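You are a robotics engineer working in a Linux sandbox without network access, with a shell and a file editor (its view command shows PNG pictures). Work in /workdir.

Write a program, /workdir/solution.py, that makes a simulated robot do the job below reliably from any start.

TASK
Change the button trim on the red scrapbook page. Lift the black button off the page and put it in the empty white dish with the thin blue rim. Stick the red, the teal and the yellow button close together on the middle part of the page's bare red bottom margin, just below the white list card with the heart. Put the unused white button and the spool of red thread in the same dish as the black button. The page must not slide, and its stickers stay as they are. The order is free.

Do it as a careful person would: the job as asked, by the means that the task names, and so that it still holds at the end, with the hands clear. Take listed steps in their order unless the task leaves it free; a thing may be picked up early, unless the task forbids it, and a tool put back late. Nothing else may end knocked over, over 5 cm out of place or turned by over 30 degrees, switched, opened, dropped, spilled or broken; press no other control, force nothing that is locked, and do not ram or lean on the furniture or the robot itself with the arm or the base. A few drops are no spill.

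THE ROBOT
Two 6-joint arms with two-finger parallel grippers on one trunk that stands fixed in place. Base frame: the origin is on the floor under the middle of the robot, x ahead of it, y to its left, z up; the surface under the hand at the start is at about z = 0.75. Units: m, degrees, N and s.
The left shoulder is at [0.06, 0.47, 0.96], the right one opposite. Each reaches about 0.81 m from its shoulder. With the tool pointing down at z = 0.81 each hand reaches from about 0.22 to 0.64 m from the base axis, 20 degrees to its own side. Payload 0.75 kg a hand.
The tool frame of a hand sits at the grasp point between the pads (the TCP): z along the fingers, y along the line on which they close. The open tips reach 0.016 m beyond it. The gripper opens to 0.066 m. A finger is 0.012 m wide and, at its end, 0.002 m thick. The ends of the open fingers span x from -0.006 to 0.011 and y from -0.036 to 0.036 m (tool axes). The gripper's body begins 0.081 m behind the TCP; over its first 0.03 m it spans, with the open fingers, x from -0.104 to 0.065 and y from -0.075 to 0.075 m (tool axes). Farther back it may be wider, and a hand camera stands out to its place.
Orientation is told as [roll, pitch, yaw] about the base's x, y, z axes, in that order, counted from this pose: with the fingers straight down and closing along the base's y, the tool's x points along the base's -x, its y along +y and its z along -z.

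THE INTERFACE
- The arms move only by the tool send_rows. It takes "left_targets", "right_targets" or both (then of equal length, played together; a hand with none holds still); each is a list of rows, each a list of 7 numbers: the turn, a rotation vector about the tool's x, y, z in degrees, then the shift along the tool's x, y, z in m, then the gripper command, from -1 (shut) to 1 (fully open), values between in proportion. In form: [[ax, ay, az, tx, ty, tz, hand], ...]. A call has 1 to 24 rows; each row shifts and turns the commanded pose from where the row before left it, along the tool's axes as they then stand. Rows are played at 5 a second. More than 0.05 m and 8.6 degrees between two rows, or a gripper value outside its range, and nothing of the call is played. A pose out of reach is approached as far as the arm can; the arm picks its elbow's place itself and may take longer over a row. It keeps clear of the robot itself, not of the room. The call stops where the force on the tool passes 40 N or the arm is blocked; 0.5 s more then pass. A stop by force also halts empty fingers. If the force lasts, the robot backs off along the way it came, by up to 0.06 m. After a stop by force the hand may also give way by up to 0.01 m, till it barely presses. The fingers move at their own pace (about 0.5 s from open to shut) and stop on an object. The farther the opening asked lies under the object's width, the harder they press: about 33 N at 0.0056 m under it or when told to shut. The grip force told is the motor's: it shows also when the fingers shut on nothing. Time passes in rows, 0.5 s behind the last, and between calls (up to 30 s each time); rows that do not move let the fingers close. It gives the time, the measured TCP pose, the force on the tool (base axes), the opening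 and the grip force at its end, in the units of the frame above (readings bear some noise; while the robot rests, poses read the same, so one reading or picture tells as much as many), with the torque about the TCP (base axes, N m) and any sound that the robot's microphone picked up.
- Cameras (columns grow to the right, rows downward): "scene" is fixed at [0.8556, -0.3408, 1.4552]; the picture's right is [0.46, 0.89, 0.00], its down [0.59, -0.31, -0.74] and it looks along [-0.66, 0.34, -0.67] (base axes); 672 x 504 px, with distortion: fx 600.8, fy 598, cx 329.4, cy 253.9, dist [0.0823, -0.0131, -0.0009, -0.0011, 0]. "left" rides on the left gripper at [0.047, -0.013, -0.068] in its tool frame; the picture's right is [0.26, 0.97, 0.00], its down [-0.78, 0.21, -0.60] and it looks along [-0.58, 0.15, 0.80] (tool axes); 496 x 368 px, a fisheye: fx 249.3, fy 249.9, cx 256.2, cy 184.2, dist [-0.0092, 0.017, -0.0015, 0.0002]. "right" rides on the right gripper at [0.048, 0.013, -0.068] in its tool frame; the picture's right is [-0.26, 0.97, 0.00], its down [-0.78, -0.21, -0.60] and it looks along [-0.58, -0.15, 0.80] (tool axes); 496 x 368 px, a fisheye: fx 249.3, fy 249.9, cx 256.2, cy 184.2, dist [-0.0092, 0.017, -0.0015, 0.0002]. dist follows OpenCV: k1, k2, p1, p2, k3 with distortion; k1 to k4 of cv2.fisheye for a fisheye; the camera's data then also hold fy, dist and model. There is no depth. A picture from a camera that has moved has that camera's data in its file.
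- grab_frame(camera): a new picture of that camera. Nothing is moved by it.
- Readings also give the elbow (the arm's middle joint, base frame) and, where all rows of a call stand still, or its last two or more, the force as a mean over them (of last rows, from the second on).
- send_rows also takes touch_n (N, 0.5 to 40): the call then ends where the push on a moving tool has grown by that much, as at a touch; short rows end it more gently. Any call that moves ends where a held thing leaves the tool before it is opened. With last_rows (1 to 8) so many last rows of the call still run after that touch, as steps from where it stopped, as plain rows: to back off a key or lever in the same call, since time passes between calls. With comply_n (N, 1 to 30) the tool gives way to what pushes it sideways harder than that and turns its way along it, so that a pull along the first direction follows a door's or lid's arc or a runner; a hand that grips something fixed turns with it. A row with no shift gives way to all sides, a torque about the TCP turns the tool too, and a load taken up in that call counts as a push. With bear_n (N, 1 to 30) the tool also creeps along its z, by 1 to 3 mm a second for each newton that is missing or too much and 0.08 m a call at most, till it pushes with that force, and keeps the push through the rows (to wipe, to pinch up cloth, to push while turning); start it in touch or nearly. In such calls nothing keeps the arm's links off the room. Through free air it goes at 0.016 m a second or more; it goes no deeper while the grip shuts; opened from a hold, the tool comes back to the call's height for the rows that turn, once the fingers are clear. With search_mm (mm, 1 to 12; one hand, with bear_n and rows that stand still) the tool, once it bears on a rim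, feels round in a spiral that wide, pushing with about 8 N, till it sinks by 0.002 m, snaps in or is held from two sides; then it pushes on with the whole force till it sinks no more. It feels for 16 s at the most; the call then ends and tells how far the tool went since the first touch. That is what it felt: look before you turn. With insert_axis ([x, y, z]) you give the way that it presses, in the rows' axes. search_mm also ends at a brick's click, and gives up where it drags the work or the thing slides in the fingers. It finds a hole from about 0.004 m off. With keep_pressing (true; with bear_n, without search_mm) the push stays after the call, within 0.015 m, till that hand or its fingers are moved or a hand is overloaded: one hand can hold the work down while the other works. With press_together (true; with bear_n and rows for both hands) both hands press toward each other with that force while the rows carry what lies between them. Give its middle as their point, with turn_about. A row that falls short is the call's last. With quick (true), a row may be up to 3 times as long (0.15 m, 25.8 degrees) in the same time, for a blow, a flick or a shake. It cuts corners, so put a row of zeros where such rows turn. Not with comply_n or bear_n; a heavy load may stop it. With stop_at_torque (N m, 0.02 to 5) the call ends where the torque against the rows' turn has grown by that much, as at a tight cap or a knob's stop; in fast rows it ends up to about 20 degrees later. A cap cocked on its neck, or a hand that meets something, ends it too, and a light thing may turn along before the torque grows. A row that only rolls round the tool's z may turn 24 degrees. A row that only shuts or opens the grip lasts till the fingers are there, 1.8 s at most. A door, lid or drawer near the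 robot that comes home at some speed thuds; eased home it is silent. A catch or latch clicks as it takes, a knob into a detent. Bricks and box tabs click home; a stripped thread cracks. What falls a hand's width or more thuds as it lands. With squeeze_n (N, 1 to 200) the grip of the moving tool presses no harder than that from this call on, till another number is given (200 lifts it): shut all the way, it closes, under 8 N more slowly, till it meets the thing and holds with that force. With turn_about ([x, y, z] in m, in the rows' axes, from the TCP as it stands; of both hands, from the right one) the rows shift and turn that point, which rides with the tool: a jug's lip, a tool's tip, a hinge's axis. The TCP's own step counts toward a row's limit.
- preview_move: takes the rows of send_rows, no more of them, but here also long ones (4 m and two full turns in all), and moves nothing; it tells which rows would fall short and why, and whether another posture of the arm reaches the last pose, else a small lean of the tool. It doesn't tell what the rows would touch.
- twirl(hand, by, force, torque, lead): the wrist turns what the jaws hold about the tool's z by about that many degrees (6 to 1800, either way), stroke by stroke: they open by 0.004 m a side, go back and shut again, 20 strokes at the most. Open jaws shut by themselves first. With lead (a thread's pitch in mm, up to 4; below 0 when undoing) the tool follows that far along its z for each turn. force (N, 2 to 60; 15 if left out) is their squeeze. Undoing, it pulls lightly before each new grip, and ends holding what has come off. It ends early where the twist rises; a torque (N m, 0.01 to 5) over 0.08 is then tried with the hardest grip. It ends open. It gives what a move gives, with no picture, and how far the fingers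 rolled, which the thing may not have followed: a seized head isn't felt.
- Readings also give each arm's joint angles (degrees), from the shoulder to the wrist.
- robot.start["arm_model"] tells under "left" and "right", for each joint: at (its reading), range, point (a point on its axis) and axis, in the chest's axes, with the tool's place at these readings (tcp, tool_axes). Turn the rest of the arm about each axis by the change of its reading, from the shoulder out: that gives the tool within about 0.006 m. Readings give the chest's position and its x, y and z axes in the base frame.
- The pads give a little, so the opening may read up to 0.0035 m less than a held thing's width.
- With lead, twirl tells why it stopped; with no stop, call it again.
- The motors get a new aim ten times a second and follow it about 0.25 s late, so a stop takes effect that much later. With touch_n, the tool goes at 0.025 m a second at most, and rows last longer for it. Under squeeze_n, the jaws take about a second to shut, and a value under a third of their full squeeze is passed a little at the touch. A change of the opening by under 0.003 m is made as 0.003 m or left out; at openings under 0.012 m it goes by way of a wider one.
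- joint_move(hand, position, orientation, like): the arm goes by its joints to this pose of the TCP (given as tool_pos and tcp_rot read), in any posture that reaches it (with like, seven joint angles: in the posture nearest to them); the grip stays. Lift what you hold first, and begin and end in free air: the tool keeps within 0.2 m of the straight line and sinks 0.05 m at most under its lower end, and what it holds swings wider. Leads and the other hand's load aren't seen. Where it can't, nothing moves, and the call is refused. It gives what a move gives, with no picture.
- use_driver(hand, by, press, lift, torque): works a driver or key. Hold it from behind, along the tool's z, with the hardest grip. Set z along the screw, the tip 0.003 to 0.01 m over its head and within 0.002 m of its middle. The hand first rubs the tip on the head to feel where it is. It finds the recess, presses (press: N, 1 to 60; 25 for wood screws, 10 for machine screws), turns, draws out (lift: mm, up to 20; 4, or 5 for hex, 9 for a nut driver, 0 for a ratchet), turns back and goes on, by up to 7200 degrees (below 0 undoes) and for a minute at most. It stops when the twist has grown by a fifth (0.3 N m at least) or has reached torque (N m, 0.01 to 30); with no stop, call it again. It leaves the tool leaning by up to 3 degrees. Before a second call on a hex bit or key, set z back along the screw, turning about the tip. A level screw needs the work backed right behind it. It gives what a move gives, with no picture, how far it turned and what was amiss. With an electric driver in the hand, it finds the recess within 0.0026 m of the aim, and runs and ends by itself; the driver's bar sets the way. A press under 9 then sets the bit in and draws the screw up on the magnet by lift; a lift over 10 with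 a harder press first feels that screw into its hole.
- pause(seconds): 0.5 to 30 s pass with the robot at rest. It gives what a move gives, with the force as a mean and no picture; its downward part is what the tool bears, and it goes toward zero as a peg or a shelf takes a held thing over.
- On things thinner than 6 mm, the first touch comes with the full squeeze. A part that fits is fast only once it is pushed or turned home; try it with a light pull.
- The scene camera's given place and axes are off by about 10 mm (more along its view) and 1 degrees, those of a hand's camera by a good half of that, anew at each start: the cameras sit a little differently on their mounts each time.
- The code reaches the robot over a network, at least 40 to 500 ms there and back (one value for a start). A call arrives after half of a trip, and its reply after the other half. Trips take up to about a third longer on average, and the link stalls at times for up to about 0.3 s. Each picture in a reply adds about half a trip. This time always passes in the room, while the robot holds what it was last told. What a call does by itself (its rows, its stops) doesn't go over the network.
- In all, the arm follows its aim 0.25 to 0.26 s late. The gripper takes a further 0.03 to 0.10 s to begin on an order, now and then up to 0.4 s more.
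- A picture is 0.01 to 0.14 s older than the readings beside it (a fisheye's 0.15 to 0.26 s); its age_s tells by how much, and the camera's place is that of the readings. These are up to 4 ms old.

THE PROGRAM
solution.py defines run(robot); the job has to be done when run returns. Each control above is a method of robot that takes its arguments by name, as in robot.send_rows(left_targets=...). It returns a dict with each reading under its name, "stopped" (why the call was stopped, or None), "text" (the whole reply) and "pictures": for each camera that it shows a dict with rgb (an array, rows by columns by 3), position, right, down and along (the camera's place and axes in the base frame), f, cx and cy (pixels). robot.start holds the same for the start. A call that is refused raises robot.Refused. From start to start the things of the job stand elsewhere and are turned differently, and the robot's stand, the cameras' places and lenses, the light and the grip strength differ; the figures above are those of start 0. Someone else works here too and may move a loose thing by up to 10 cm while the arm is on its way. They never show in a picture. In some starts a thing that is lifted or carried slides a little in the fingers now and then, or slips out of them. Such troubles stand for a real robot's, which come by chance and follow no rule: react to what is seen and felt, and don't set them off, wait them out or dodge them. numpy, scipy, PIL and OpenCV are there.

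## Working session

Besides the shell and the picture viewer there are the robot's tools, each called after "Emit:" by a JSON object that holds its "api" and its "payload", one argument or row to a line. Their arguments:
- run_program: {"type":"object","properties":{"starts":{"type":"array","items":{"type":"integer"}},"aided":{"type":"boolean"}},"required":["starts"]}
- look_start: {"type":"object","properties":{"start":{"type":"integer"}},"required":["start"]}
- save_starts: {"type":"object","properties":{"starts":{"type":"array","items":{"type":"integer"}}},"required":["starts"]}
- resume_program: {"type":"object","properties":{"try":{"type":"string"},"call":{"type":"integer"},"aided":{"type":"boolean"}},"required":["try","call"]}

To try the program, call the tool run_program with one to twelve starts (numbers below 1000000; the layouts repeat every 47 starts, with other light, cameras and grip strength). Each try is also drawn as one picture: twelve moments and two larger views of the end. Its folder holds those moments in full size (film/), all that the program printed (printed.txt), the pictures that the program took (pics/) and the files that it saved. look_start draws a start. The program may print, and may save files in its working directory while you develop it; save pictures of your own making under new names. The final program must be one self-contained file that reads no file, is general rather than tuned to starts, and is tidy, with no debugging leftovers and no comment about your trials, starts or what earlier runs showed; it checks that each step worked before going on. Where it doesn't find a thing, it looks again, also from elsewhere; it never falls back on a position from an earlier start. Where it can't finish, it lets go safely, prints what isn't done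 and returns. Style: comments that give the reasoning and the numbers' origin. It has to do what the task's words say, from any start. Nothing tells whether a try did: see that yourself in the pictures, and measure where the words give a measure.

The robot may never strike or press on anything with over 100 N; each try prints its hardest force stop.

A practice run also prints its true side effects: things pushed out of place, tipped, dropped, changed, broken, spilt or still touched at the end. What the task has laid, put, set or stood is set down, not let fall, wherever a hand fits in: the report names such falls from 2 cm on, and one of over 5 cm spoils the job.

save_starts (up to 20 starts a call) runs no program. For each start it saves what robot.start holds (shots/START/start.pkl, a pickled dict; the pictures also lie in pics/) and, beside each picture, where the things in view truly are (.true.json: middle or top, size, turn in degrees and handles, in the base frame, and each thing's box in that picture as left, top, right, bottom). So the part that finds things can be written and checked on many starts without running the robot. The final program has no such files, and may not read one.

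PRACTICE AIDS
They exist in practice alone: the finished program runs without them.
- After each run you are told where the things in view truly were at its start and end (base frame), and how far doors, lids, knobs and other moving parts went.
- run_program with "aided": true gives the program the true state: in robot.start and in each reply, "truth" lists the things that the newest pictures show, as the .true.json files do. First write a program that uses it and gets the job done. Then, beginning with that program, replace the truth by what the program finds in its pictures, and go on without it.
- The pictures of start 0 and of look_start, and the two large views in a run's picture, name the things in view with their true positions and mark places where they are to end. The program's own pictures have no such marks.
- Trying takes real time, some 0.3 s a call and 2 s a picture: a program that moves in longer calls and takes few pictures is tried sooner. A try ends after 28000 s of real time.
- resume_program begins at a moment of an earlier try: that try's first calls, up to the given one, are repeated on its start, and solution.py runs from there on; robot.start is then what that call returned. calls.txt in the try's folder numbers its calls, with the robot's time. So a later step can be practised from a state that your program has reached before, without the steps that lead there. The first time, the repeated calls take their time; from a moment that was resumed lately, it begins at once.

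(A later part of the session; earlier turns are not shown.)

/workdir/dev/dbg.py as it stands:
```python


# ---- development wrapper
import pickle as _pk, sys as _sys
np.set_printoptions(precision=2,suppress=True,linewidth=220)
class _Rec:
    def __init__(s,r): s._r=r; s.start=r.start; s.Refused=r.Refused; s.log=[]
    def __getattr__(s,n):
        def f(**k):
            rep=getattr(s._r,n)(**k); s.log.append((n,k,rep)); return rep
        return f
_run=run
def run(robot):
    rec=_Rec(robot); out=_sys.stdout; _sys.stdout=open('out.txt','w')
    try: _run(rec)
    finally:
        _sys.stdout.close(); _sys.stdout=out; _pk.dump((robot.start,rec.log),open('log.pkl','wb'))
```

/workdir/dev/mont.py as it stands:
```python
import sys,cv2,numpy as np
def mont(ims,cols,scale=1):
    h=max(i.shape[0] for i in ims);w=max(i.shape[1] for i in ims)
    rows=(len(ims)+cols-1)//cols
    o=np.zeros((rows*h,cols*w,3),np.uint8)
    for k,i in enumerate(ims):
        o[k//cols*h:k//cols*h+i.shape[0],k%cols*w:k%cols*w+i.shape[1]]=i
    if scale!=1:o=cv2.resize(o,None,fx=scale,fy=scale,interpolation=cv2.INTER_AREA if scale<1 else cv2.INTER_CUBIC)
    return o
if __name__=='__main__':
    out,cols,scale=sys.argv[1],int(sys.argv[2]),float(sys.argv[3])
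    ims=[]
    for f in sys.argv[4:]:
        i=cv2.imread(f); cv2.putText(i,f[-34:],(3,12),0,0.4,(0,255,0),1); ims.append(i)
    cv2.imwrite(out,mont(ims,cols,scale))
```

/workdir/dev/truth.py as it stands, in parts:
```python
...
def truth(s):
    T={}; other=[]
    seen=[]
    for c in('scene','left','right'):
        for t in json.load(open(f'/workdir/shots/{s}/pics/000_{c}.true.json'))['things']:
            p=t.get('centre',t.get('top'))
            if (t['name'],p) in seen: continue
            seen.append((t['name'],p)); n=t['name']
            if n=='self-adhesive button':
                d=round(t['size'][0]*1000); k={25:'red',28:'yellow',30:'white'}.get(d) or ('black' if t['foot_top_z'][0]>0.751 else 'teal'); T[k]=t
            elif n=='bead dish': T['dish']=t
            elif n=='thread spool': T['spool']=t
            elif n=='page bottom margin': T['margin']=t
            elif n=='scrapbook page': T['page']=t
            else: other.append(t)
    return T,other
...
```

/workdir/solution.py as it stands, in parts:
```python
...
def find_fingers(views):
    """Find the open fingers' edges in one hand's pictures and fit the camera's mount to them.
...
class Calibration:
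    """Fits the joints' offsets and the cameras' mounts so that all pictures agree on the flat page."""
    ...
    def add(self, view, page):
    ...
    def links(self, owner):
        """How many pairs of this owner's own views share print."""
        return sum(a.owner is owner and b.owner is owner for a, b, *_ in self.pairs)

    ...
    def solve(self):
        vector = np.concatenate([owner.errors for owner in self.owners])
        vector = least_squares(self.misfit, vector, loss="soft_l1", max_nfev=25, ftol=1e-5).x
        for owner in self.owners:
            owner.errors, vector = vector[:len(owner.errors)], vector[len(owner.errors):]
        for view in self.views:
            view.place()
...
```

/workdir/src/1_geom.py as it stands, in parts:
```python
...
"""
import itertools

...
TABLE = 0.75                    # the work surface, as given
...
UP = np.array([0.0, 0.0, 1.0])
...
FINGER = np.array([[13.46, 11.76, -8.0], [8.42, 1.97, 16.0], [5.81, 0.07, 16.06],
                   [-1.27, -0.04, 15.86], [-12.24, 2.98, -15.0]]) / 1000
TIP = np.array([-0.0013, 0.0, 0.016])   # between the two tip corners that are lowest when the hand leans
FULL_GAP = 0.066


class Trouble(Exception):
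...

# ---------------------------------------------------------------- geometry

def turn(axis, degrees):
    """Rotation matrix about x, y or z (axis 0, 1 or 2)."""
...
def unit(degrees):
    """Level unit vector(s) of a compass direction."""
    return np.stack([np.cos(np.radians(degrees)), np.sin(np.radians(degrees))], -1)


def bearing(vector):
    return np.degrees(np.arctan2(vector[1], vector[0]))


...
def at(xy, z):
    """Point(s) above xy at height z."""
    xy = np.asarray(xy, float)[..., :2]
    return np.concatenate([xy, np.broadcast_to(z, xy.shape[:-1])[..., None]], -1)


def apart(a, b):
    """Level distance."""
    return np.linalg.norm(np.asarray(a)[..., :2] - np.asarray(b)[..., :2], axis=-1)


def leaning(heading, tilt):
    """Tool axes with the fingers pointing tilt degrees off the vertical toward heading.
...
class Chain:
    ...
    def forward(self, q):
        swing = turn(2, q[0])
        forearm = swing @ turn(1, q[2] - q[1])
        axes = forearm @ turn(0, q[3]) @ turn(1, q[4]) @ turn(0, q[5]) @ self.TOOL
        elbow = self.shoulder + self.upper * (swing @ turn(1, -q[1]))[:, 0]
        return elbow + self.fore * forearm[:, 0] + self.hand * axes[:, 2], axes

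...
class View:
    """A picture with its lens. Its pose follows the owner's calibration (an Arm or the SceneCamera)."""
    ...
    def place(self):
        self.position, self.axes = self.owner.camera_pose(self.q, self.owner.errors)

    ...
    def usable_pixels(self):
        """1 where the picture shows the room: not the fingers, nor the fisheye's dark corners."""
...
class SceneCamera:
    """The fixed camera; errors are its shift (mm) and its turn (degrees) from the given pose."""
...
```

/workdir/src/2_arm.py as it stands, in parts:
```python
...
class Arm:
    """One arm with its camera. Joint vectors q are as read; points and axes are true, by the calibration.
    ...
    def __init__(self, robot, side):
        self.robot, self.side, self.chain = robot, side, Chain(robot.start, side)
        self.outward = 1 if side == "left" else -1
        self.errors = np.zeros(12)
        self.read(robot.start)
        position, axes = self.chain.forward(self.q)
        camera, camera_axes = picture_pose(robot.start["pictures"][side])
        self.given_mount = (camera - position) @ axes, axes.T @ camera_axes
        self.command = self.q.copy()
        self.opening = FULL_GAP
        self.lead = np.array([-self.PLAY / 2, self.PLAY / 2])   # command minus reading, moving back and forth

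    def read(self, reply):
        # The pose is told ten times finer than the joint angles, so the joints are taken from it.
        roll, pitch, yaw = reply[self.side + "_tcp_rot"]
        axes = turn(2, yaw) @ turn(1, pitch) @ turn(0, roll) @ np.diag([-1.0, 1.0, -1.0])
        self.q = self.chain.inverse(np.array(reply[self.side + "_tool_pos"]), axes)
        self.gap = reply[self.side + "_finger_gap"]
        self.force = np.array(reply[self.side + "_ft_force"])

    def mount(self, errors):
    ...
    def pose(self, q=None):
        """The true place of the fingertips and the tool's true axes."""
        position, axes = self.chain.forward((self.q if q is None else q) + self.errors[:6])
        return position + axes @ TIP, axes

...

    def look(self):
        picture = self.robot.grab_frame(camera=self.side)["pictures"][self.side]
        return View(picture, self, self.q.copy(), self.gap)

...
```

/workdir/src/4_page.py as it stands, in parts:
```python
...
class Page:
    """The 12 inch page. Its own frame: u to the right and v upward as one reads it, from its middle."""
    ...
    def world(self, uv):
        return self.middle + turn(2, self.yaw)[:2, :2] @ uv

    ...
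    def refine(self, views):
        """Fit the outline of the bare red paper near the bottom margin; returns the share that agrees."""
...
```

```bash
cd /workdir && python3 - <<'E'
s=open('src/2_arm.py').read()
a=s.index('    def look(self):')
s=s[:a]+'''    def levers(self, q=None):
        """How the fingertips move (m per degree) with each joint, as columns."""
        q = self.q if q is None else q
        tip = self.pose(q)[0]
        return np.column_stack([(self.pose(q + 0.1 * e)[0] - tip) * 10 for e in np.eye(6)])

    def look(self):
        picture = self.robot.grab_frame(camera=self.side)["pictures"][self.side]
        return View(picture, self, self.q.copy(), self.gap)

    def play(self, commands, step=0.04, rests=2, **options):
        """Command a list of joint vectors, in rows of at most step and 7.5 degrees, then some rows of rest."""
        grip = float(np.clip(2 * self.opening / FULL_GAP - 1, -1, 1))

        def row(a, b):
            (position, axes), (next_position, next_axes) = self.chain.forward(a), self.chain.forward(b)
            return np.r_[Rotation.from_matrix(axes.T @ next_axes).as_rotvec(degrees=True), (next_position - position) @ axes]

        def rows_between(a, b):
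            for count in itertools.count(1):
                stations = np.linspace(a, b, count + 1)
                parts = np.array([row(*pair) for pair in zip(stations, stations[1:])])
                if np.linalg.norm(parts[:, :3], axis=1).max() < 7.5 and np.linalg.norm(parts[:, 3:], axis=1).max() < step:
                    return parts.tolist()

        commands = [self.command, *commands]
        rows = [part for pair in zip(commands, commands[1:]) for part in rows_between(*pair)] + [[0.0] * 6] * rests
        for part in np.array_split(rows, -(-len(rows) // 24)):
            reply = self.robot.send_rows(**{self.side + "_targets": [[*r, grip] for r in part.tolist()]}, **options)
            self.read(reply)
            if reply["stopped"] or "out of reach" in reply["text"]:
                self.command = self.q.copy()    # the robot takes its command back to where the hand got
                raise Halt(f"the {self.side} hand was {reply['stopped'] or 'sent out of reach'}")
        self.command = np.array(commands[-1])

    def follow(self, path, **options):
        """Move through joint vectors, leading each joint by what its friction needs in its direction."""
        lead, turned_at, sense, commands = self.command - self.q, self.q, np.zeros(6), []
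        for before, q in zip([self.q, *path], path):
            way = np.sign(q - before) * (abs(q - before) > 0.02)
            turned_at = np.where((way != 0) & (way != sense), before, turned_at)
            sense = np.where(way != 0, way, sense)
            lead = np.select([way > 0, way < 0], [np.maximum(lead, self.lead[1]), np.minimum(lead, self.lead[0])], lead)
            commands.append(q + lead)
        self.play(commands, **options)
        for joint in np.flatnonzero((self.q - turned_at) * sense > 0.1):
            forth = int(sense[joint] > 0)
            self.lead[:, joint] = (self.command - self.q)[joint] + (np.arange(2) - forth) * self.PLAY[joint]

    def nudge(self, goal):
        """A move of a few millimetres by swing, lift and wrist alone.

        The nearly straight elbow would have to turn far for it, and make the lift joint turn round.
        """
        joints, levers = [0, 1, 4], self.levers()
        change = np.zeros(6)
        change[joints] = np.linalg.solve(levers[:, joints], goal - self.tip)
        change[abs(change) * np.linalg.norm(levers, axis=0) < 0.0004] = 0
        self.follow([self.q + change], step=0.006, rests=1)

    def lift_step(self, height):
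        """The turn of the lift joint alone that raises the tips by height.

        Friction holds the other joints meanwhile, so the tips do not wander while they touch the page.
        """
        return np.eye(6)[1] * height / self.levers()[2, 1]

    def grip(self, opening):
        self.opening = opening
        self.play([], rests=2, squeeze_n=SQUEEZE)
'''
s=s.replace("        self.force = np.array(reply[self.side + \"_ft_force\"])\n","")
open('src/2_arm.py','w').write(s)
s=open('src/1_geom.py').read()
s=s.replace('''FULL_GAP = 0.066
''','''FULL_GAP = 0.066
SQUEEZE = 20                    # holds a button against a 5 N press, and leaves the thread undented
''').replace('''

# ---------------------------------------------------------------- geometry''','''

class Halt(Trouble):
    """The robot ended a move early."""


# ---------------------------------------------------------------- geometry''')
open('src/1_geom.py','w').write(s)
E
cat > src/6_plan.py <<'E'
# ---------------------------------------------------------------- poses and routes

PLATFORM_FRONT, PLATFORM_TOP = 0.17, 0.83       # the robot's own deck, which overhangs the table's near edge
TILTS = (24, 28, 32, 35, 38)                    # at 38 degrees the hand's underside is 28 mm above the tips

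Stance = collections.namedtuple("Stance", "cost heading tilt")


def hand_points(opening):
    """Points along the edges of the hand that may touch something, in the tool frame, from the tips."""
    finger = [(FINGER[3], (-0.022, 0.005, -0.045)), (FINGER[1], (0.022, 0.028, -0.042)), (FINGER[3], FINGER[1])]
    # The rail that the fingers ride on, and the housing that hangs under it, within the given outline.
    body = [((-0.035, 0, -0.081), (-0.035, 0.075, -0.081)), ((0.035, 0, -0.081), (0.035, 0.075, -0.081)),
            ((-0.104, 0, -0.097), (-0.104, 0.025, -0.097)), ((-0.112, 0.025, -0.12), (-0.06, 0.025, -0.085))]
    half = np.vstack([np.linspace(a, b, 7) + (0, opening / 2, 0) for a, b in finger] + [np.linspace(a, b, 5) for a, b in body])
    return np.vstack([half, half * (1, -1, 1)]) - TIP


def headroom(points, things, margin):
    """The least height of the points above the things, and the deck, that lie within margin of them."""
    ground = np.where(points[:, 0] < PLATFORM_FRONT + margin, PLATFORM_TOP, 0.0)
    for thing in things:
        distance = apart(points, thing.xy)
        ground = np.where(distance < thing.radius + margin, np.maximum(ground, thing.surface(distance + margin)), ground)
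    return (points[:, 2] - ground).min()


def strain(q):
    """How awkward a posture is: 0 at ease, infinite where it will not do.

    Near a straight elbow the joints' friction reads as a force of 40 N and stops the arm; near a straight
    wrist the two rolls swing about; the rolls end at 175 degrees.
    """
    _, _, elbow, forearm_roll, wrist, hand_roll = q
    if not (28 < elbow < 150 and 18 < wrist < 115 and max(abs(forearm_roll), abs(hand_roll)) < 165):
        return np.inf
    return (max(55 - elbow, 0) / 10) ** 2 + (max(elbow - 125, 0) / 15) ** 2 + (max(34 - wrist, 0) / 7) ** 2


def best_stance(arm, tip, opening, things, tilts=TILTS, dislike=lambda heading: 0.0):
    """The heading and tilt in which this arm has the most ease and room with its fingertips at tip."""
    best, points = Stance(np.inf, 0, tilts[0]), hand_points(opening)
    radial = bearing(tip - arm.chain.shoulder)
    for tilt, offset in itertools.product(tilts, range(-120, 121, 4)):
        axes = leaning(radial + offset, tilt)
        # Headings turned toward the robot keep the hand's bulk off the deck, and need no long roll between them.
        cost = strain(arm.joints(tip, axes)) + dislike(radial + offset) + ((tilt - 31) / 6) ** 2 + (offset * arm.outward > 0)
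        if cost < best.cost:
            placed = tip + points @ axes.T
            cost += sum(price for margin, price in ((0.015, 1), (0.008, 3), (0.003, 30)) if headroom(placed, things, margin) < margin / 3)
            best = min(best, Stance(cost, radial + offset, tilt))
    return best


def route(arm, goal, things, cruise, hanging=0.0):
    """Joint vectors that take the tips straight to those of goal, at the height cruise or over what is higher.

    The three wrist joints turn evenly, which keeps them off their ends; the other three carry the tips.
    """
    start, end = arm.tip, arm.pose(goal)[0]
    count = int(max(apart(start, end) / 0.025, abs(goal - arm.q)[3:].max() / 7)) + 2
    postures, line = np.linspace(arm.q, goal, count), np.linspace(start, end, count)

    def carry(q, tip):
        for _ in range(3):
            q = q + np.r_[np.clip(np.linalg.solve(arm.levers(q)[:, :3], tip - arm.pose(q)[0]), -15, 15), 0, 0, 0]
        return q

    points = hand_points(arm.gap)
    for q, tip in zip(postures, line):
        placed = tip + points @ arm.pose(carry(q, tip))[1].T - hanging * UP
        # The arm tracks its path within about 12 mm.
        tip[2] += max(0.0, cruise - tip[2], 0.014 - headroom(placed, things, 0.02))
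    line[:, 2] = (line[:, 2] - np.maximum(apart(line[:, None], line) - 0.025, 0)).max(1)     # climb early, at 45 degrees
    return [carry(q, tip) for q, tip in zip(postures, line)] + [goal]
E
sed -i 's/^import itertools/import collections\nimport itertools/' src/1_geom.py
cat > src/5_things.py <<'E'
# ---------------------------------------------------------------- the loose things

class Thing:
    def __init__(self, name, diameter, height):
        self.name, self.radius, self.height = name, diameter / 2, height
        self.xy, self.floor = None, TABLE

    def surface(self, distance):
        return self.floor + self.height
E
cat > dev/exp3.py <<'E'
import json
def tr(robot):
    T={}
    for t in robot.start['truth']:
        n=t['name']
        if n=='self-adhesive button':
            d=round(t['size'][0]*1000); k={25:'red',28:'yellow',30:'white'}.get(d) or ('black' if t['foot_top_z'][0]>0.751 else 'teal')
        elif n in('bead dish','thread spool'): k=n.split()[1]
        else: continue
        T[k]=Thing(k,t['size'][0],t['size'][2]); T[k].xy=np.array(t['centre'][:2]); T[k].floor=t['foot_top_z'][0]
    return T
def rep(a,tag,goal):
    print('%-8s'%tag,'tip',np.round((a.tip-goal)*1e3,1),'lag',a.command-a.q,'q',a.q.round(),'gap',a.gap)
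def go(a,tip,axes,things,cruise=0.82,**k):
    for i in range(3):
        try: return a.follow(route(a,a.joints(tip,axes),things,cruise,**k))
        except Halt as h: print(h)
def setup(robot):
    arms={h:Arm(robot,h) for h in('left','right')}; sc=SceneCamera(robot.start['pictures']['scene']); cal=Calibration([*arms.values(),sc])
    def park(a,things=()): go(a,np.array([0.3,0.42*a.outward,1.0]),leaning(-70*a.outward,10),things,0.87)
    for a in arms.values(): park(a)
    v=View(robot.grab_frame(camera='scene')['pictures']['scene'],sc); page=Page([v]); cal.add(v,page); allv=[v]
    m=page.world((0,-0.1))
    for a in sorted(arms.values(),key=lambda a:-apart(m,a.chain.shoulder)):
        vs=[a.look()]; b=bearing(m-a.chain.shoulder[:2]); o=a.outward
        for back,side,z,off,tilt in[(0.22,-0.05,1.0,30,20),(0.12,0.1,0.93,50,25),(0.08,0.08,0.85,20,32),(0.08,-0.03,0.85,45,32),(0.12,-0.08,0.92,20,30)]:
            while True:
                p=at(m-back*unit(b)+side*o*unit(b+90),z); R=leaning(b-o*off,tilt)
                if a.joints(p,R)[2]>45: break
                back+=0.01; tilt=min(tilt+1,42)
            go(a,p,R,[],0.85); rep(a,'cal',p); vs.append(a.look())
        cal.fingers[a]=find_fingers(vs)
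        for v in vs: v.place(); v.valid=v.usable_pixels(); cal.add(v,page)
        park(a); allv+=vs
    cal.solve(); print('ERR',json.dumps([o.errors.round(3).tolist() for o in cal.owners]),len(cal.pairs),[cal.links(a) for a in arms.values()])
    page=Page(allv); print('page',page.refine(allv),page.middle,page.yaw)
    return arms,page,park,sc
def touch(a,xy,R,things,tag,z=TABLE):
    go(a,at(xy,z+0.03),R,things); rep(a,tag,at(xy,z+0.03))
    a.follow([a.joints(at(xy,z+0.01),R)],step=0.008); rep(a,tag,at(xy,z+0.01))
    a.follow([a.q+a.lift_step(z-0.006-a.tip[2])],step=0.005); rep(a,'TOUCH '+tag,at(xy,TABLE))
    a.play([a.command+a.lift_step(0.045)],step=0.015)
def run(robot):
    T=tr(robot); arms,page,park,sc=setup(robot)
    for h,a in arms.items():
        for k,t in T.items():
            if h!=min(arms,key=lambda h:apart(t.xy,arms[h].chain.shoulder)): continue
            things=[x for x in T.values() if x is not t]; a.opening=2*t.radius+0.009 if k!='dish' else 0.03; a.opening=min(a.opening,0.066)
            s=best_stance(a,at(t.xy,t.floor+0.002+0.015*(k=='spool')),a.opening,things); R=leaning(s.heading,s.tilt); print(k,h,s)
            for dz in(0.1,0.035):
                p=at(t.xy,t.floor+dz+(0.03 if k=='spool' else 0.01 if k=='dish' else 0)); go(a,p,R,list(T.values())); rep(a,k,p); a.look()
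            if k in('red','white','yellow'): touch(a,t.xy-0.035*unit(s.heading),R,list(T.values()),k)
            if k=='dish':
                a.opening=0.012
                for r,z in((0,0.752),(0.025,0.752),(0.036,0.756)): touch(a,t.xy+r*unit(s.heading),R,list(T.values()),'dish%d'%(r*1000),z)
        a.opening=0.066; park(a,list(T.values()))
E
cat src/*.py dev/exp3.py dev/dbg.py > solution.py; python3 -c "import ast;ast.parse(open('/workdir/solution.py').read())"
```

```text
(no output)
```

Emit:
{"api": "run_program", "payload": {
  "starts": [2],
  "aided": true
}}

```text
start 2: the program ran to its end; ended at 181 s after 86 calls; force stops 0; side effects: none; picture: runs/008_start2/film.png
truly, at the start (base frame, m): self-adhesive button middle [0.621, 0.175, 0.754], turned -70.0 degrees; bead dish middle [0.423, 0.154, 0.762], turned 128.0 degrees; self-adhesive button middle [0.303, 0.302, 0.753], turned -128.0 degrees; page bottom margin top [0.568, 0.155, 0.75], turned -95.0 degrees; self-adhesive button middle [0.42, 0.271, 0.753], turned 102.0 degrees; self-adhesive button middle [0.434, -0.049, 0.753], turned 140.0 degrees; self-adhesive button middle [0.411, -0.181, 0.753], turned -29.0 degrees; thread spool middle [0.342, -0.065, 0.771], turned 34.0 degrees; film strip paper middle [0.593, 0.44, 0.75], its own corners [[0.566, 0.448, 0.75], [0.577, 0.416, 0.75], [0.62, 0.431, 0.75], [0.61, 0.464, 0.75]], 100% lying open; black paper offcut middle [0.566, 0.486, 0.75], its own corners [[0.525, 0.493, 0.75], [0.558, 0.451, 0.75], [0.604, 0.475, 0.75], [0.576, 0.527, 0.75]], 100% lying open; paper camera middle [0.593, 0.462, 0.752], its own corners [[0.575, 0.484, 0.752], [0.564, 0.458, 0.752], [0.611, 0.44, 0.752], [0.622, 0.465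, 0.753]], 100% lying open; short piece of twine middle [0.641, 0.187, 0.753]; seat ticket middle [0.592, 0.511, 0.752], its own corners [[0.58, 0.533, 0.752], [0.585, 0.486, 0.752], [0.602, 0.489, 0.752], [0.601, 0.536, 0.752]], 100% lying open; white tape roll middle [0.594, 0.518, 0.757], turned -90.0 degrees; round paper tag middle [0.627, 0.479, 0.753], its own corners [[0.607, 0.498, 0.752], [0.607, 0.458, 0.753], [0.647, 0.46, 0.754], [0.647, 0.501, 0.753]], 100% lying open; heart sticker middle [0.653, 0.15, 0.752], turned -90.0 degrees
truly, at the end (base frame, m): self-adhesive button middle [0.621, 0.175, 0.754], turned -70.0 degrees; bead dish middle [0.42, 0.153, 0.762], turned 131.0 degrees; self-adhesive button middle [0.303, 0.302, 0.753], turned -128.0 degrees; page bottom margin top [0.568, 0.155, 0.75], turned -95.0 degrees; self-adhesive button middle [0.42, 0.271, 0.753], turned 102.0 degrees; self-adhesive button middle [0.434, -0.049, 0.753], turned 140.0 degrees; self-adhesive button middle [0.411, -0.181, 0.753], turned -29.0 degrees; thread spool middle [0.342, -0.065, 0.771], turned 34.0 degrees; card strip middle [0.58, -0.465, 0.75], turned -93.0 degrees; black paper offcut middle [0.566, 0.486, 0.75], its own corners [[0.525, 0.493, 0.75], [0.558, 0.451, 0.75], [0.604, 0.475, 0.75], [0.576, 0.527, 0.75]], 100% lying open; paper camera middle [0.593, 0.462, 0.752], its own corners [[0.575, 0.484, 0.752], [0.564, 0.458, 0.752], [0.611, 0.44, 0.752], [0.622, 0.465, 0.753]], 100% lying open; film strip paper middle [0.593, 0.44, 0.75], its own corners [[0.566, 0.448, 0.75], [0.577, 0.416, 0.75], [0.62, 0.431, 0.75], [0.61, 0.464, 0.75]], 100% lying open; paper clock face middle [0.595, 0.466, 0.751], its own corners [[0.581, 0.48, 0.751], [0.581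, 0.451, 0.751], [0.61, 0.452, 0.752], [0.61, 0.481, 0.752]], 100% lying open; white tape roll middle [0.594, 0.518, 0.757], turned -90.0 degrees; sheet of clear wrapping film middle [0.617, 0.506, 0.751], its own corners [[0.568, 0.583, 0.75], [0.548, 0.444, 0.75], [0.666, 0.425, 0.752], [0.684, 0.57, 0.753]], 100% lying open; backing card middle [0.619, 0.502, 0.752], its own corners [[0.572, 0.573, 0.751], [0.558, 0.446, 0.751], [0.664, 0.43, 0.753], [0.681, 0.561, 0.754]], 100% lying open
```

```bash
cd /workdir && sed 's/  */ /g' runs/008_start2/out.txt | cut -c1-260; python3 dev/mont.py dev/a.png 5 0.7 $(ls runs/008_start2/pics/*.png | grep -v scene | tail -14)
```

```text
cal tip [-2.9 4.1 0.8] lag [ 0.04 -0.38 0.21 -0.18 -0.46 0.18] q [ 51. 48. 45. 9. 75. 151.] gap 0.066
cal tip [-1.5 -0.4 -0.2] lag [ 0.02 -0.73 -0.8 -0.59 -0.07 0.12] q [ 27. 39. 48. 36. 72. 100.] gap 0.066
cal tip [-3.7 -1.7 -7.5] lag [ 0.1 -0.36 0. -0.3 -0.62 -0.04] q [ 35. 30. 49. 29. 43. 131.] gap 0.066
cal tip [-0.5 -0.1 0.8] lag [ 0.18 -0.62 -0.54 -0.32 0.17 0.31] q [ 41. 29. 46. 39. 53. 109.] gap 0.066
cal tip [ 3.2 0.8 -1.9] lag [ 0.18 1.81 -0.2 -0.3 0.16 0.52] q [ 53. 37. 45. 10. 50. 160.] gap 0.066
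cal tip [-1.2 0.2 -1.6] lag [-0.17 -0.37 -0.23 -0.07 -0.52 -0.29] q [ -35. 79. 90. -10. 62. -149.] gap 0.066
cal tip [ 0.2 -0.8 -0.7] lag [ 0.12 -0.2 -0.13 0.06 -0.01 0.08] q [ -13. 51. 64. -25. 69. -102.] gap 0.066
cal tip [ 0.4 -0.8 0.7] lag [-0.09 -0.17 0.04 0.13 -0.58 -0.09] q [ -18. 48. 79. -31. 36. -124.] gap 0.066
cal tip [-0.1 1.4 0.5] lag [-0.11 -0.42 -0.23 -0.22 0.08 0.3 ] q [ -27. 46. 75. -35. 45. -107.] gap 0.066
cal tip [1.6 2. 1.3] lag [-0.38 1.39 0.43 0.32 -0.44 -0.82] q [ -39. 63. 87. -12. 37. -158.] gap 0.066
ERR [[-0.437, 0.064, 0.029, -0.192, -1.614, -2.579, -2.065, -2.163, -2.081, 0.006, -0.603, 0.605], [-1.047, -0.22, -0.407, 1.365, 1.37, -0.129, -5.583, 1.258, 2.497, -0.604, -0.27, 0.226], [3.154, -9.876, -9.913, 0.616, -0.823, -0.664]] 46 [9, 8]
page 0.879855816358242 [0.7 0.13] 264.70690421213294
black left Stance(cost=0.027777777777777776, heading=np.float64(-55.72528270737108), tilt=32)
black tip [ -6.7 -6.4 -15.4] lag [-0.05 -0.22 -0.25 -0.31 -0.67 0.04] q [ -22. 33. 53. -24. 48. -132.] gap 0.0321
black tip [0.5 0. 1.2] lag [ 0.22 -0.44 -0.52 -0.25 -0.29 0.22] q [ -22. 29. 56. -28. 40. -125.] gap 0.0321
dish left Stance(cost=0.027777777777777776, heading=np.float64(-153.0235384691094), tilt=32)
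dish tip [ 2.9 -0.3 0.4] lag [ 0.03 -0.26 0.17 -0.14 0.21 0.66] q [-29. 35. 53. -26. 92. -50.] gap 0.0291
dish tip [-2.6 0. 0.9] lag [ 0.26 -0.81 -0.88 -0.26 0.14 0.25] q [-29. 30. 57. -27. 85. -46.] gap 0.0291
dish0 tip [ 1.7 0.6 -1.3] lag [ 0.04 -0.55 -0.46 -0.07 0.12 0.25] q [-29. 28. 56. -26. 84. -46.] gap 0.012
dish0 tip [-0.6 -2. 1.5] lag [ 0.05 -0.49 0.46 -0.12 -0.18 -0.02] q [-29. 26. 56. -27. 82. -44.] gap 0.012
TOUCH dish0 tip [-2.3 -0.9 8.7] lag [-0.23 -1.85 0.54 0.51 -0.4 -0.05] q [-29. 25. 56. -28. 82. -44.] gap 0.012
dish25 tip [ -4.5 4.3 -11.4] lag [-0.15 -0.58 -0.57 -0.27 -0.23 0.03] q [-31. 30. 62. -27. 80. -47.] gap 0.012
dish25 tip [ 2. -1.5 0.1] lag [-0.13 -0.51 -0.29 -0.22 0.06 0.12] q [-32. 29. 61. -28. 78. -45.] gap 0.012
TOUCH dish25 tip [ 0.8 -1.2 8.5] lag [-0.32 -1.73 0.07 0.33 -0.36 0.01] q [-31. 28. 61. -28. 79. -45.] gap 0.012
dish36 tip [-7.7 3.6 -9.3] lag [-0.04 -0.69 -0.84 -0.13 0.05 0.06] q [-33. 31. 64. -28. 80. -47.] gap 0.012
dish36 tip [ 2.2 -0.8 -0. ] lag [ 0.24 -0.65 -0.58 -0.32 -0.15 0.3 ] q [-33. 30. 63. -28. 77. -45.] gap 0.012
TOUCH dish36 tip [ 0.2 -0.2 5.7] lag [ 0.17 -0.99 0.07 0. -0.33 0.23] q [-33. 29. 63. -28. 77. -45.] gap 0.012
red left Stance(cost=0.027777777777777776, heading=np.float64(-154.63137437928637), tilt=32)
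red tip [3.8 0. 4.8] lag [ 0.17 1.1 0.4 0.18 -0.13 -0.09] q [-19. 64. 104. -22. 75. -30.] gap 0.0339
red tip [-1. -1.9 -0.5] lag [ 0.11 -0.69 -0.24 -0.04 -0.2 -0.02] q [-19. 53. 106. -25. 66. -26.] gap 0.0339
red tip [-0.8 1.2 -1.1] lag [ 0.27 -0.46 -0.23 0.41 0.19 -0.16] q [-15. 49. 100. -22. 69. -25.] gap 0.0339
red tip [ 1.1 -1.1 0.9] lag [ 0.04 -0.59 -0.15 0.03 -0.28 0.22] q [-15. 47. 99. -23. 66. -24.] gap 0.0339
TOUCH red tip [-3.9 -0. 1.3] lag [-0.12 -1.76 0.09 0.36 -0.41 -0.32] q [-15. 45. 99. -23. 66. -23.] gap 0.0333
teal left Stance(cost=0.027777777777777776, heading=np.float64(-148.91391492937927), tilt=32)
teal tip [-3.8 3.4 -8.7] lag [-0.22 -0.71 -0.58 -0.06 0.11 -0.31] q [-16. 44. 74. -23. 86. -39.] gap 0.0309
teal tip [ 1.1 -1.8 0.9] lag [-0.03 -0.73 -0.31 -0.01 -0.36 0.02] q [-17. 38. 75. -24. 78. -35.] gap 0.0309
yellow right Stance(cost=0.027777777777777776, heading=np.float64(92.38251061082943), tilt=32)
yellow tip [-8.9 6.3 -8.5] lag [-0.04 -0.79 -0.6 -0.04 -0.18 0.14] q [ 41. 43. 71. 33. 46. 108.] gap 0.0369
yellow tip [2. 1.1 1.4] lag [-0.19 -0.74 -0.34 -0.43 -0.11 0.27] q [40. 37. 73. 39. 40. 99.] gap 0.0369
yellow tip [-0.2 0.8 -0.2] lag [-0.29 -0.65 -0.18 -0.25 -0.13 -0.07] q [37. 40. 79. 42. 39. 93.] gap 0.0369
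yellow tip [-0.8 0.6 0.8] lag [-0.38 -0.77 0.44 -0.33 -0.16 0.04] q [37. 37. 79. 44. 37. 89.] gap 0.0369
TOUCH yellow tip [-3.1 -2.4 0.5] lag [-0.18 -1.43 0.41 -0.71 -0.2 0.34] q [37. 36. 79. 44. 37. 89.] gap 0.0366
white right Stance(cost=0.027777777777777776, heading=np.float64(91.46845559063934), tilt=32)
white tip [ 1.2 -2.7 1.7] lag [ 0.18 1.49 0.57 -0.78 -0.24 0.57] q [27. 59. 97. 41. 45. 86.] gap 0.0399
white tip [-1.7 0.7 3.1] lag [ 0.36 -1.1 -0.6 -0.67 -0.8 0.74] q [28. 51. 99. 50. 37. 75.] gap 0.0399
white tip [-2.5 0.7 -2.2] lag [-0.05 -0.81 -0.63 -0.66 -0.5 0.59] q [ 23. 51. 102. 50. 38. 69.] gap 0.0399
white tip [2.8 1.7 1.5] lag [-0.19 -0.89 -0.4 -0.93 -0.63 0.77] q [ 23. 48. 102. 54. 36. 65.] gap 0.0399
TOUCH white tip [-0.1 -0.1 0.8] lag [-0.18 -1.72 -0.22 -1.02 -0.38 0.56] q [ 23. 47. 102. 54. 35. 65.] gap 0.0393
spool right Stance(cost=0.027777777777777776, heading=np.float64(103.14775547696365), tilt=32)
spool tip [ 0.6 -2.7 -9. ] lag [ 0.01 -0.85 -0.3 0.06 0.14 0.05] q [45. 56. 88. 35. 47. 99.] gap 0.0369
spool tip [-0.1 -0.1 0.9] lag [-0.04 -0.97 -0.56 -0.27 -0.41 0.25] q [45. 50. 91. 44. 40. 88.] gap 0.0369
```

View /workdir/dev/a.png

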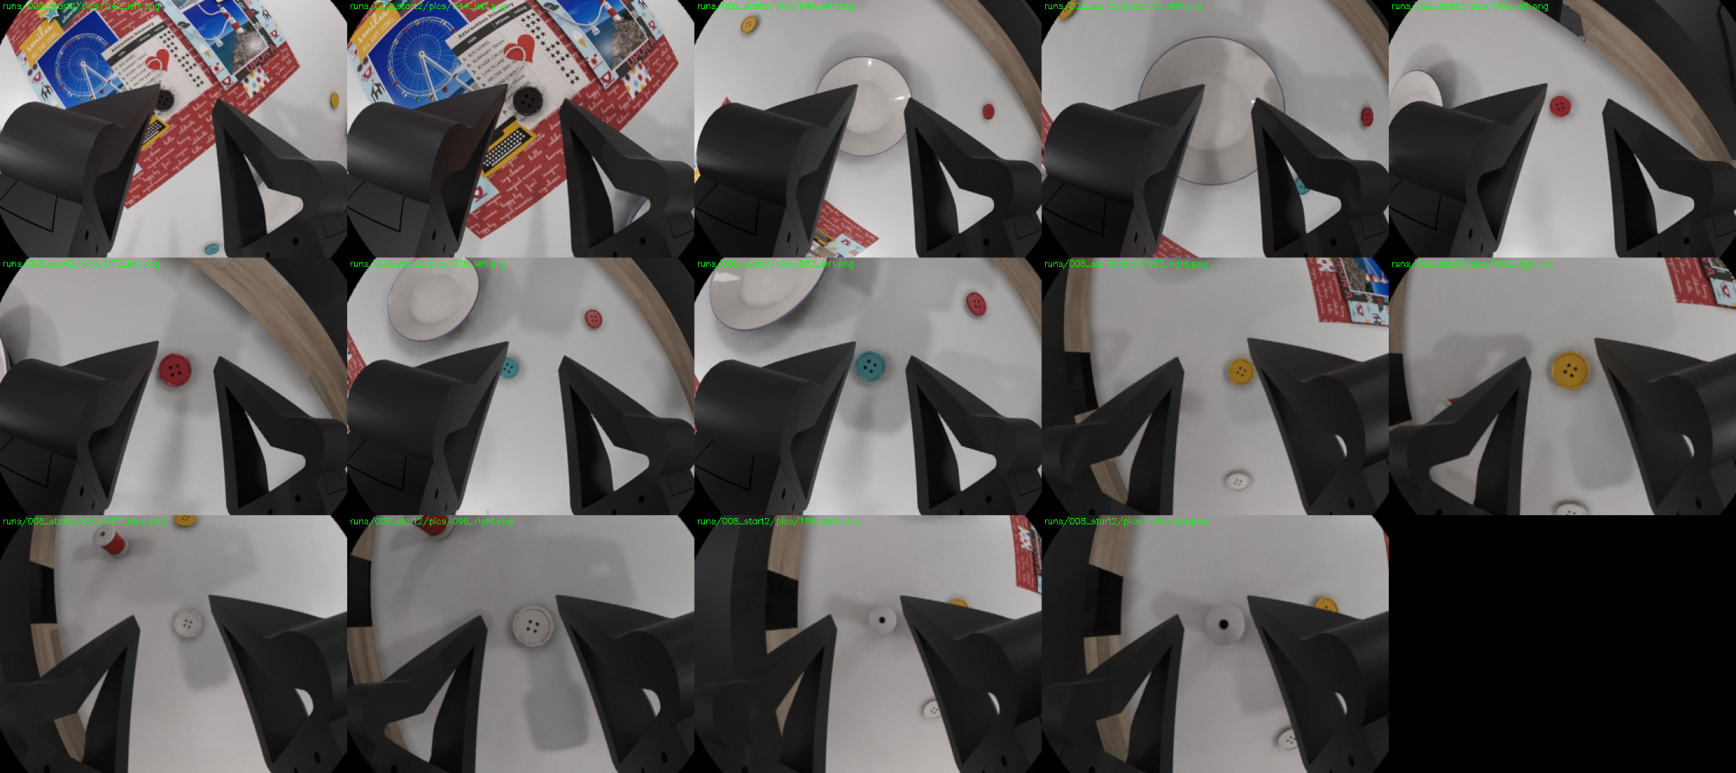

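```bash
cd /workdir && python3 - <<'E'
s=open('src/2_arm.py').read()
s=s.replace('''            forth = int(sense[joint] > 0)
            self.lead[:, joint] = (self.command - self.q)[joint] + (np.arange(2) - forth) * self.PLAY[joint]
''','''            forth, lag = int(sense[joint] > 0), (self.command - self.q)[joint]
            self.lead[forth, joint] = lag
            if joint != 1:      # the lift joint's friction grows with its load: one way tells little of the other
                self.lead[1 - forth, joint] = lag - sense[joint] * self.PLAY[joint]
''')
s=s.replace("self.lead = np.array([-self.PLAY / 2, self.PLAY / 2])   # command minus reading, moving back and forth\n",
"self.lead = np.array([-self.PLAY / 2, self.PLAY / 2])   # command minus reading, moving back and forth\n        self.lead[:, 1] += 0.5                                  # the arm's weight makes the lift joint sag\n")
open('src/2_arm.py','w').write(s)
s=open('src/6_plan.py').read()
s=s.replace('''        cost = strain(arm.joints(tip, axes)) + dislike(radial + offset) + ((tilt - 31) / 6) ** 2 + (offset * arm.outward > 0)
''','''        cost = ((tilt - 31) / 6) ** 2 + min(((offset * arm.outward + 35) / 70) ** 2, 1.5)
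        cost += strain(arm.joints(tip, axes)) + dislike(radial + offset)
''')
open('src/6_plan.py','w').write(s)
s=open('dev/exp3.py').read()
s=s.replace("((0,0.752),(0.025,0.752),(0.036,0.756))","((0,0.758),)").replace("if k in('red','white','yellow')","if k in('red','white')")
open('dev/exp3.py','w').write(s)
E
cat src/*.py dev/exp3.py dev/dbg.py > solution.py
```

```text
(no output)
```

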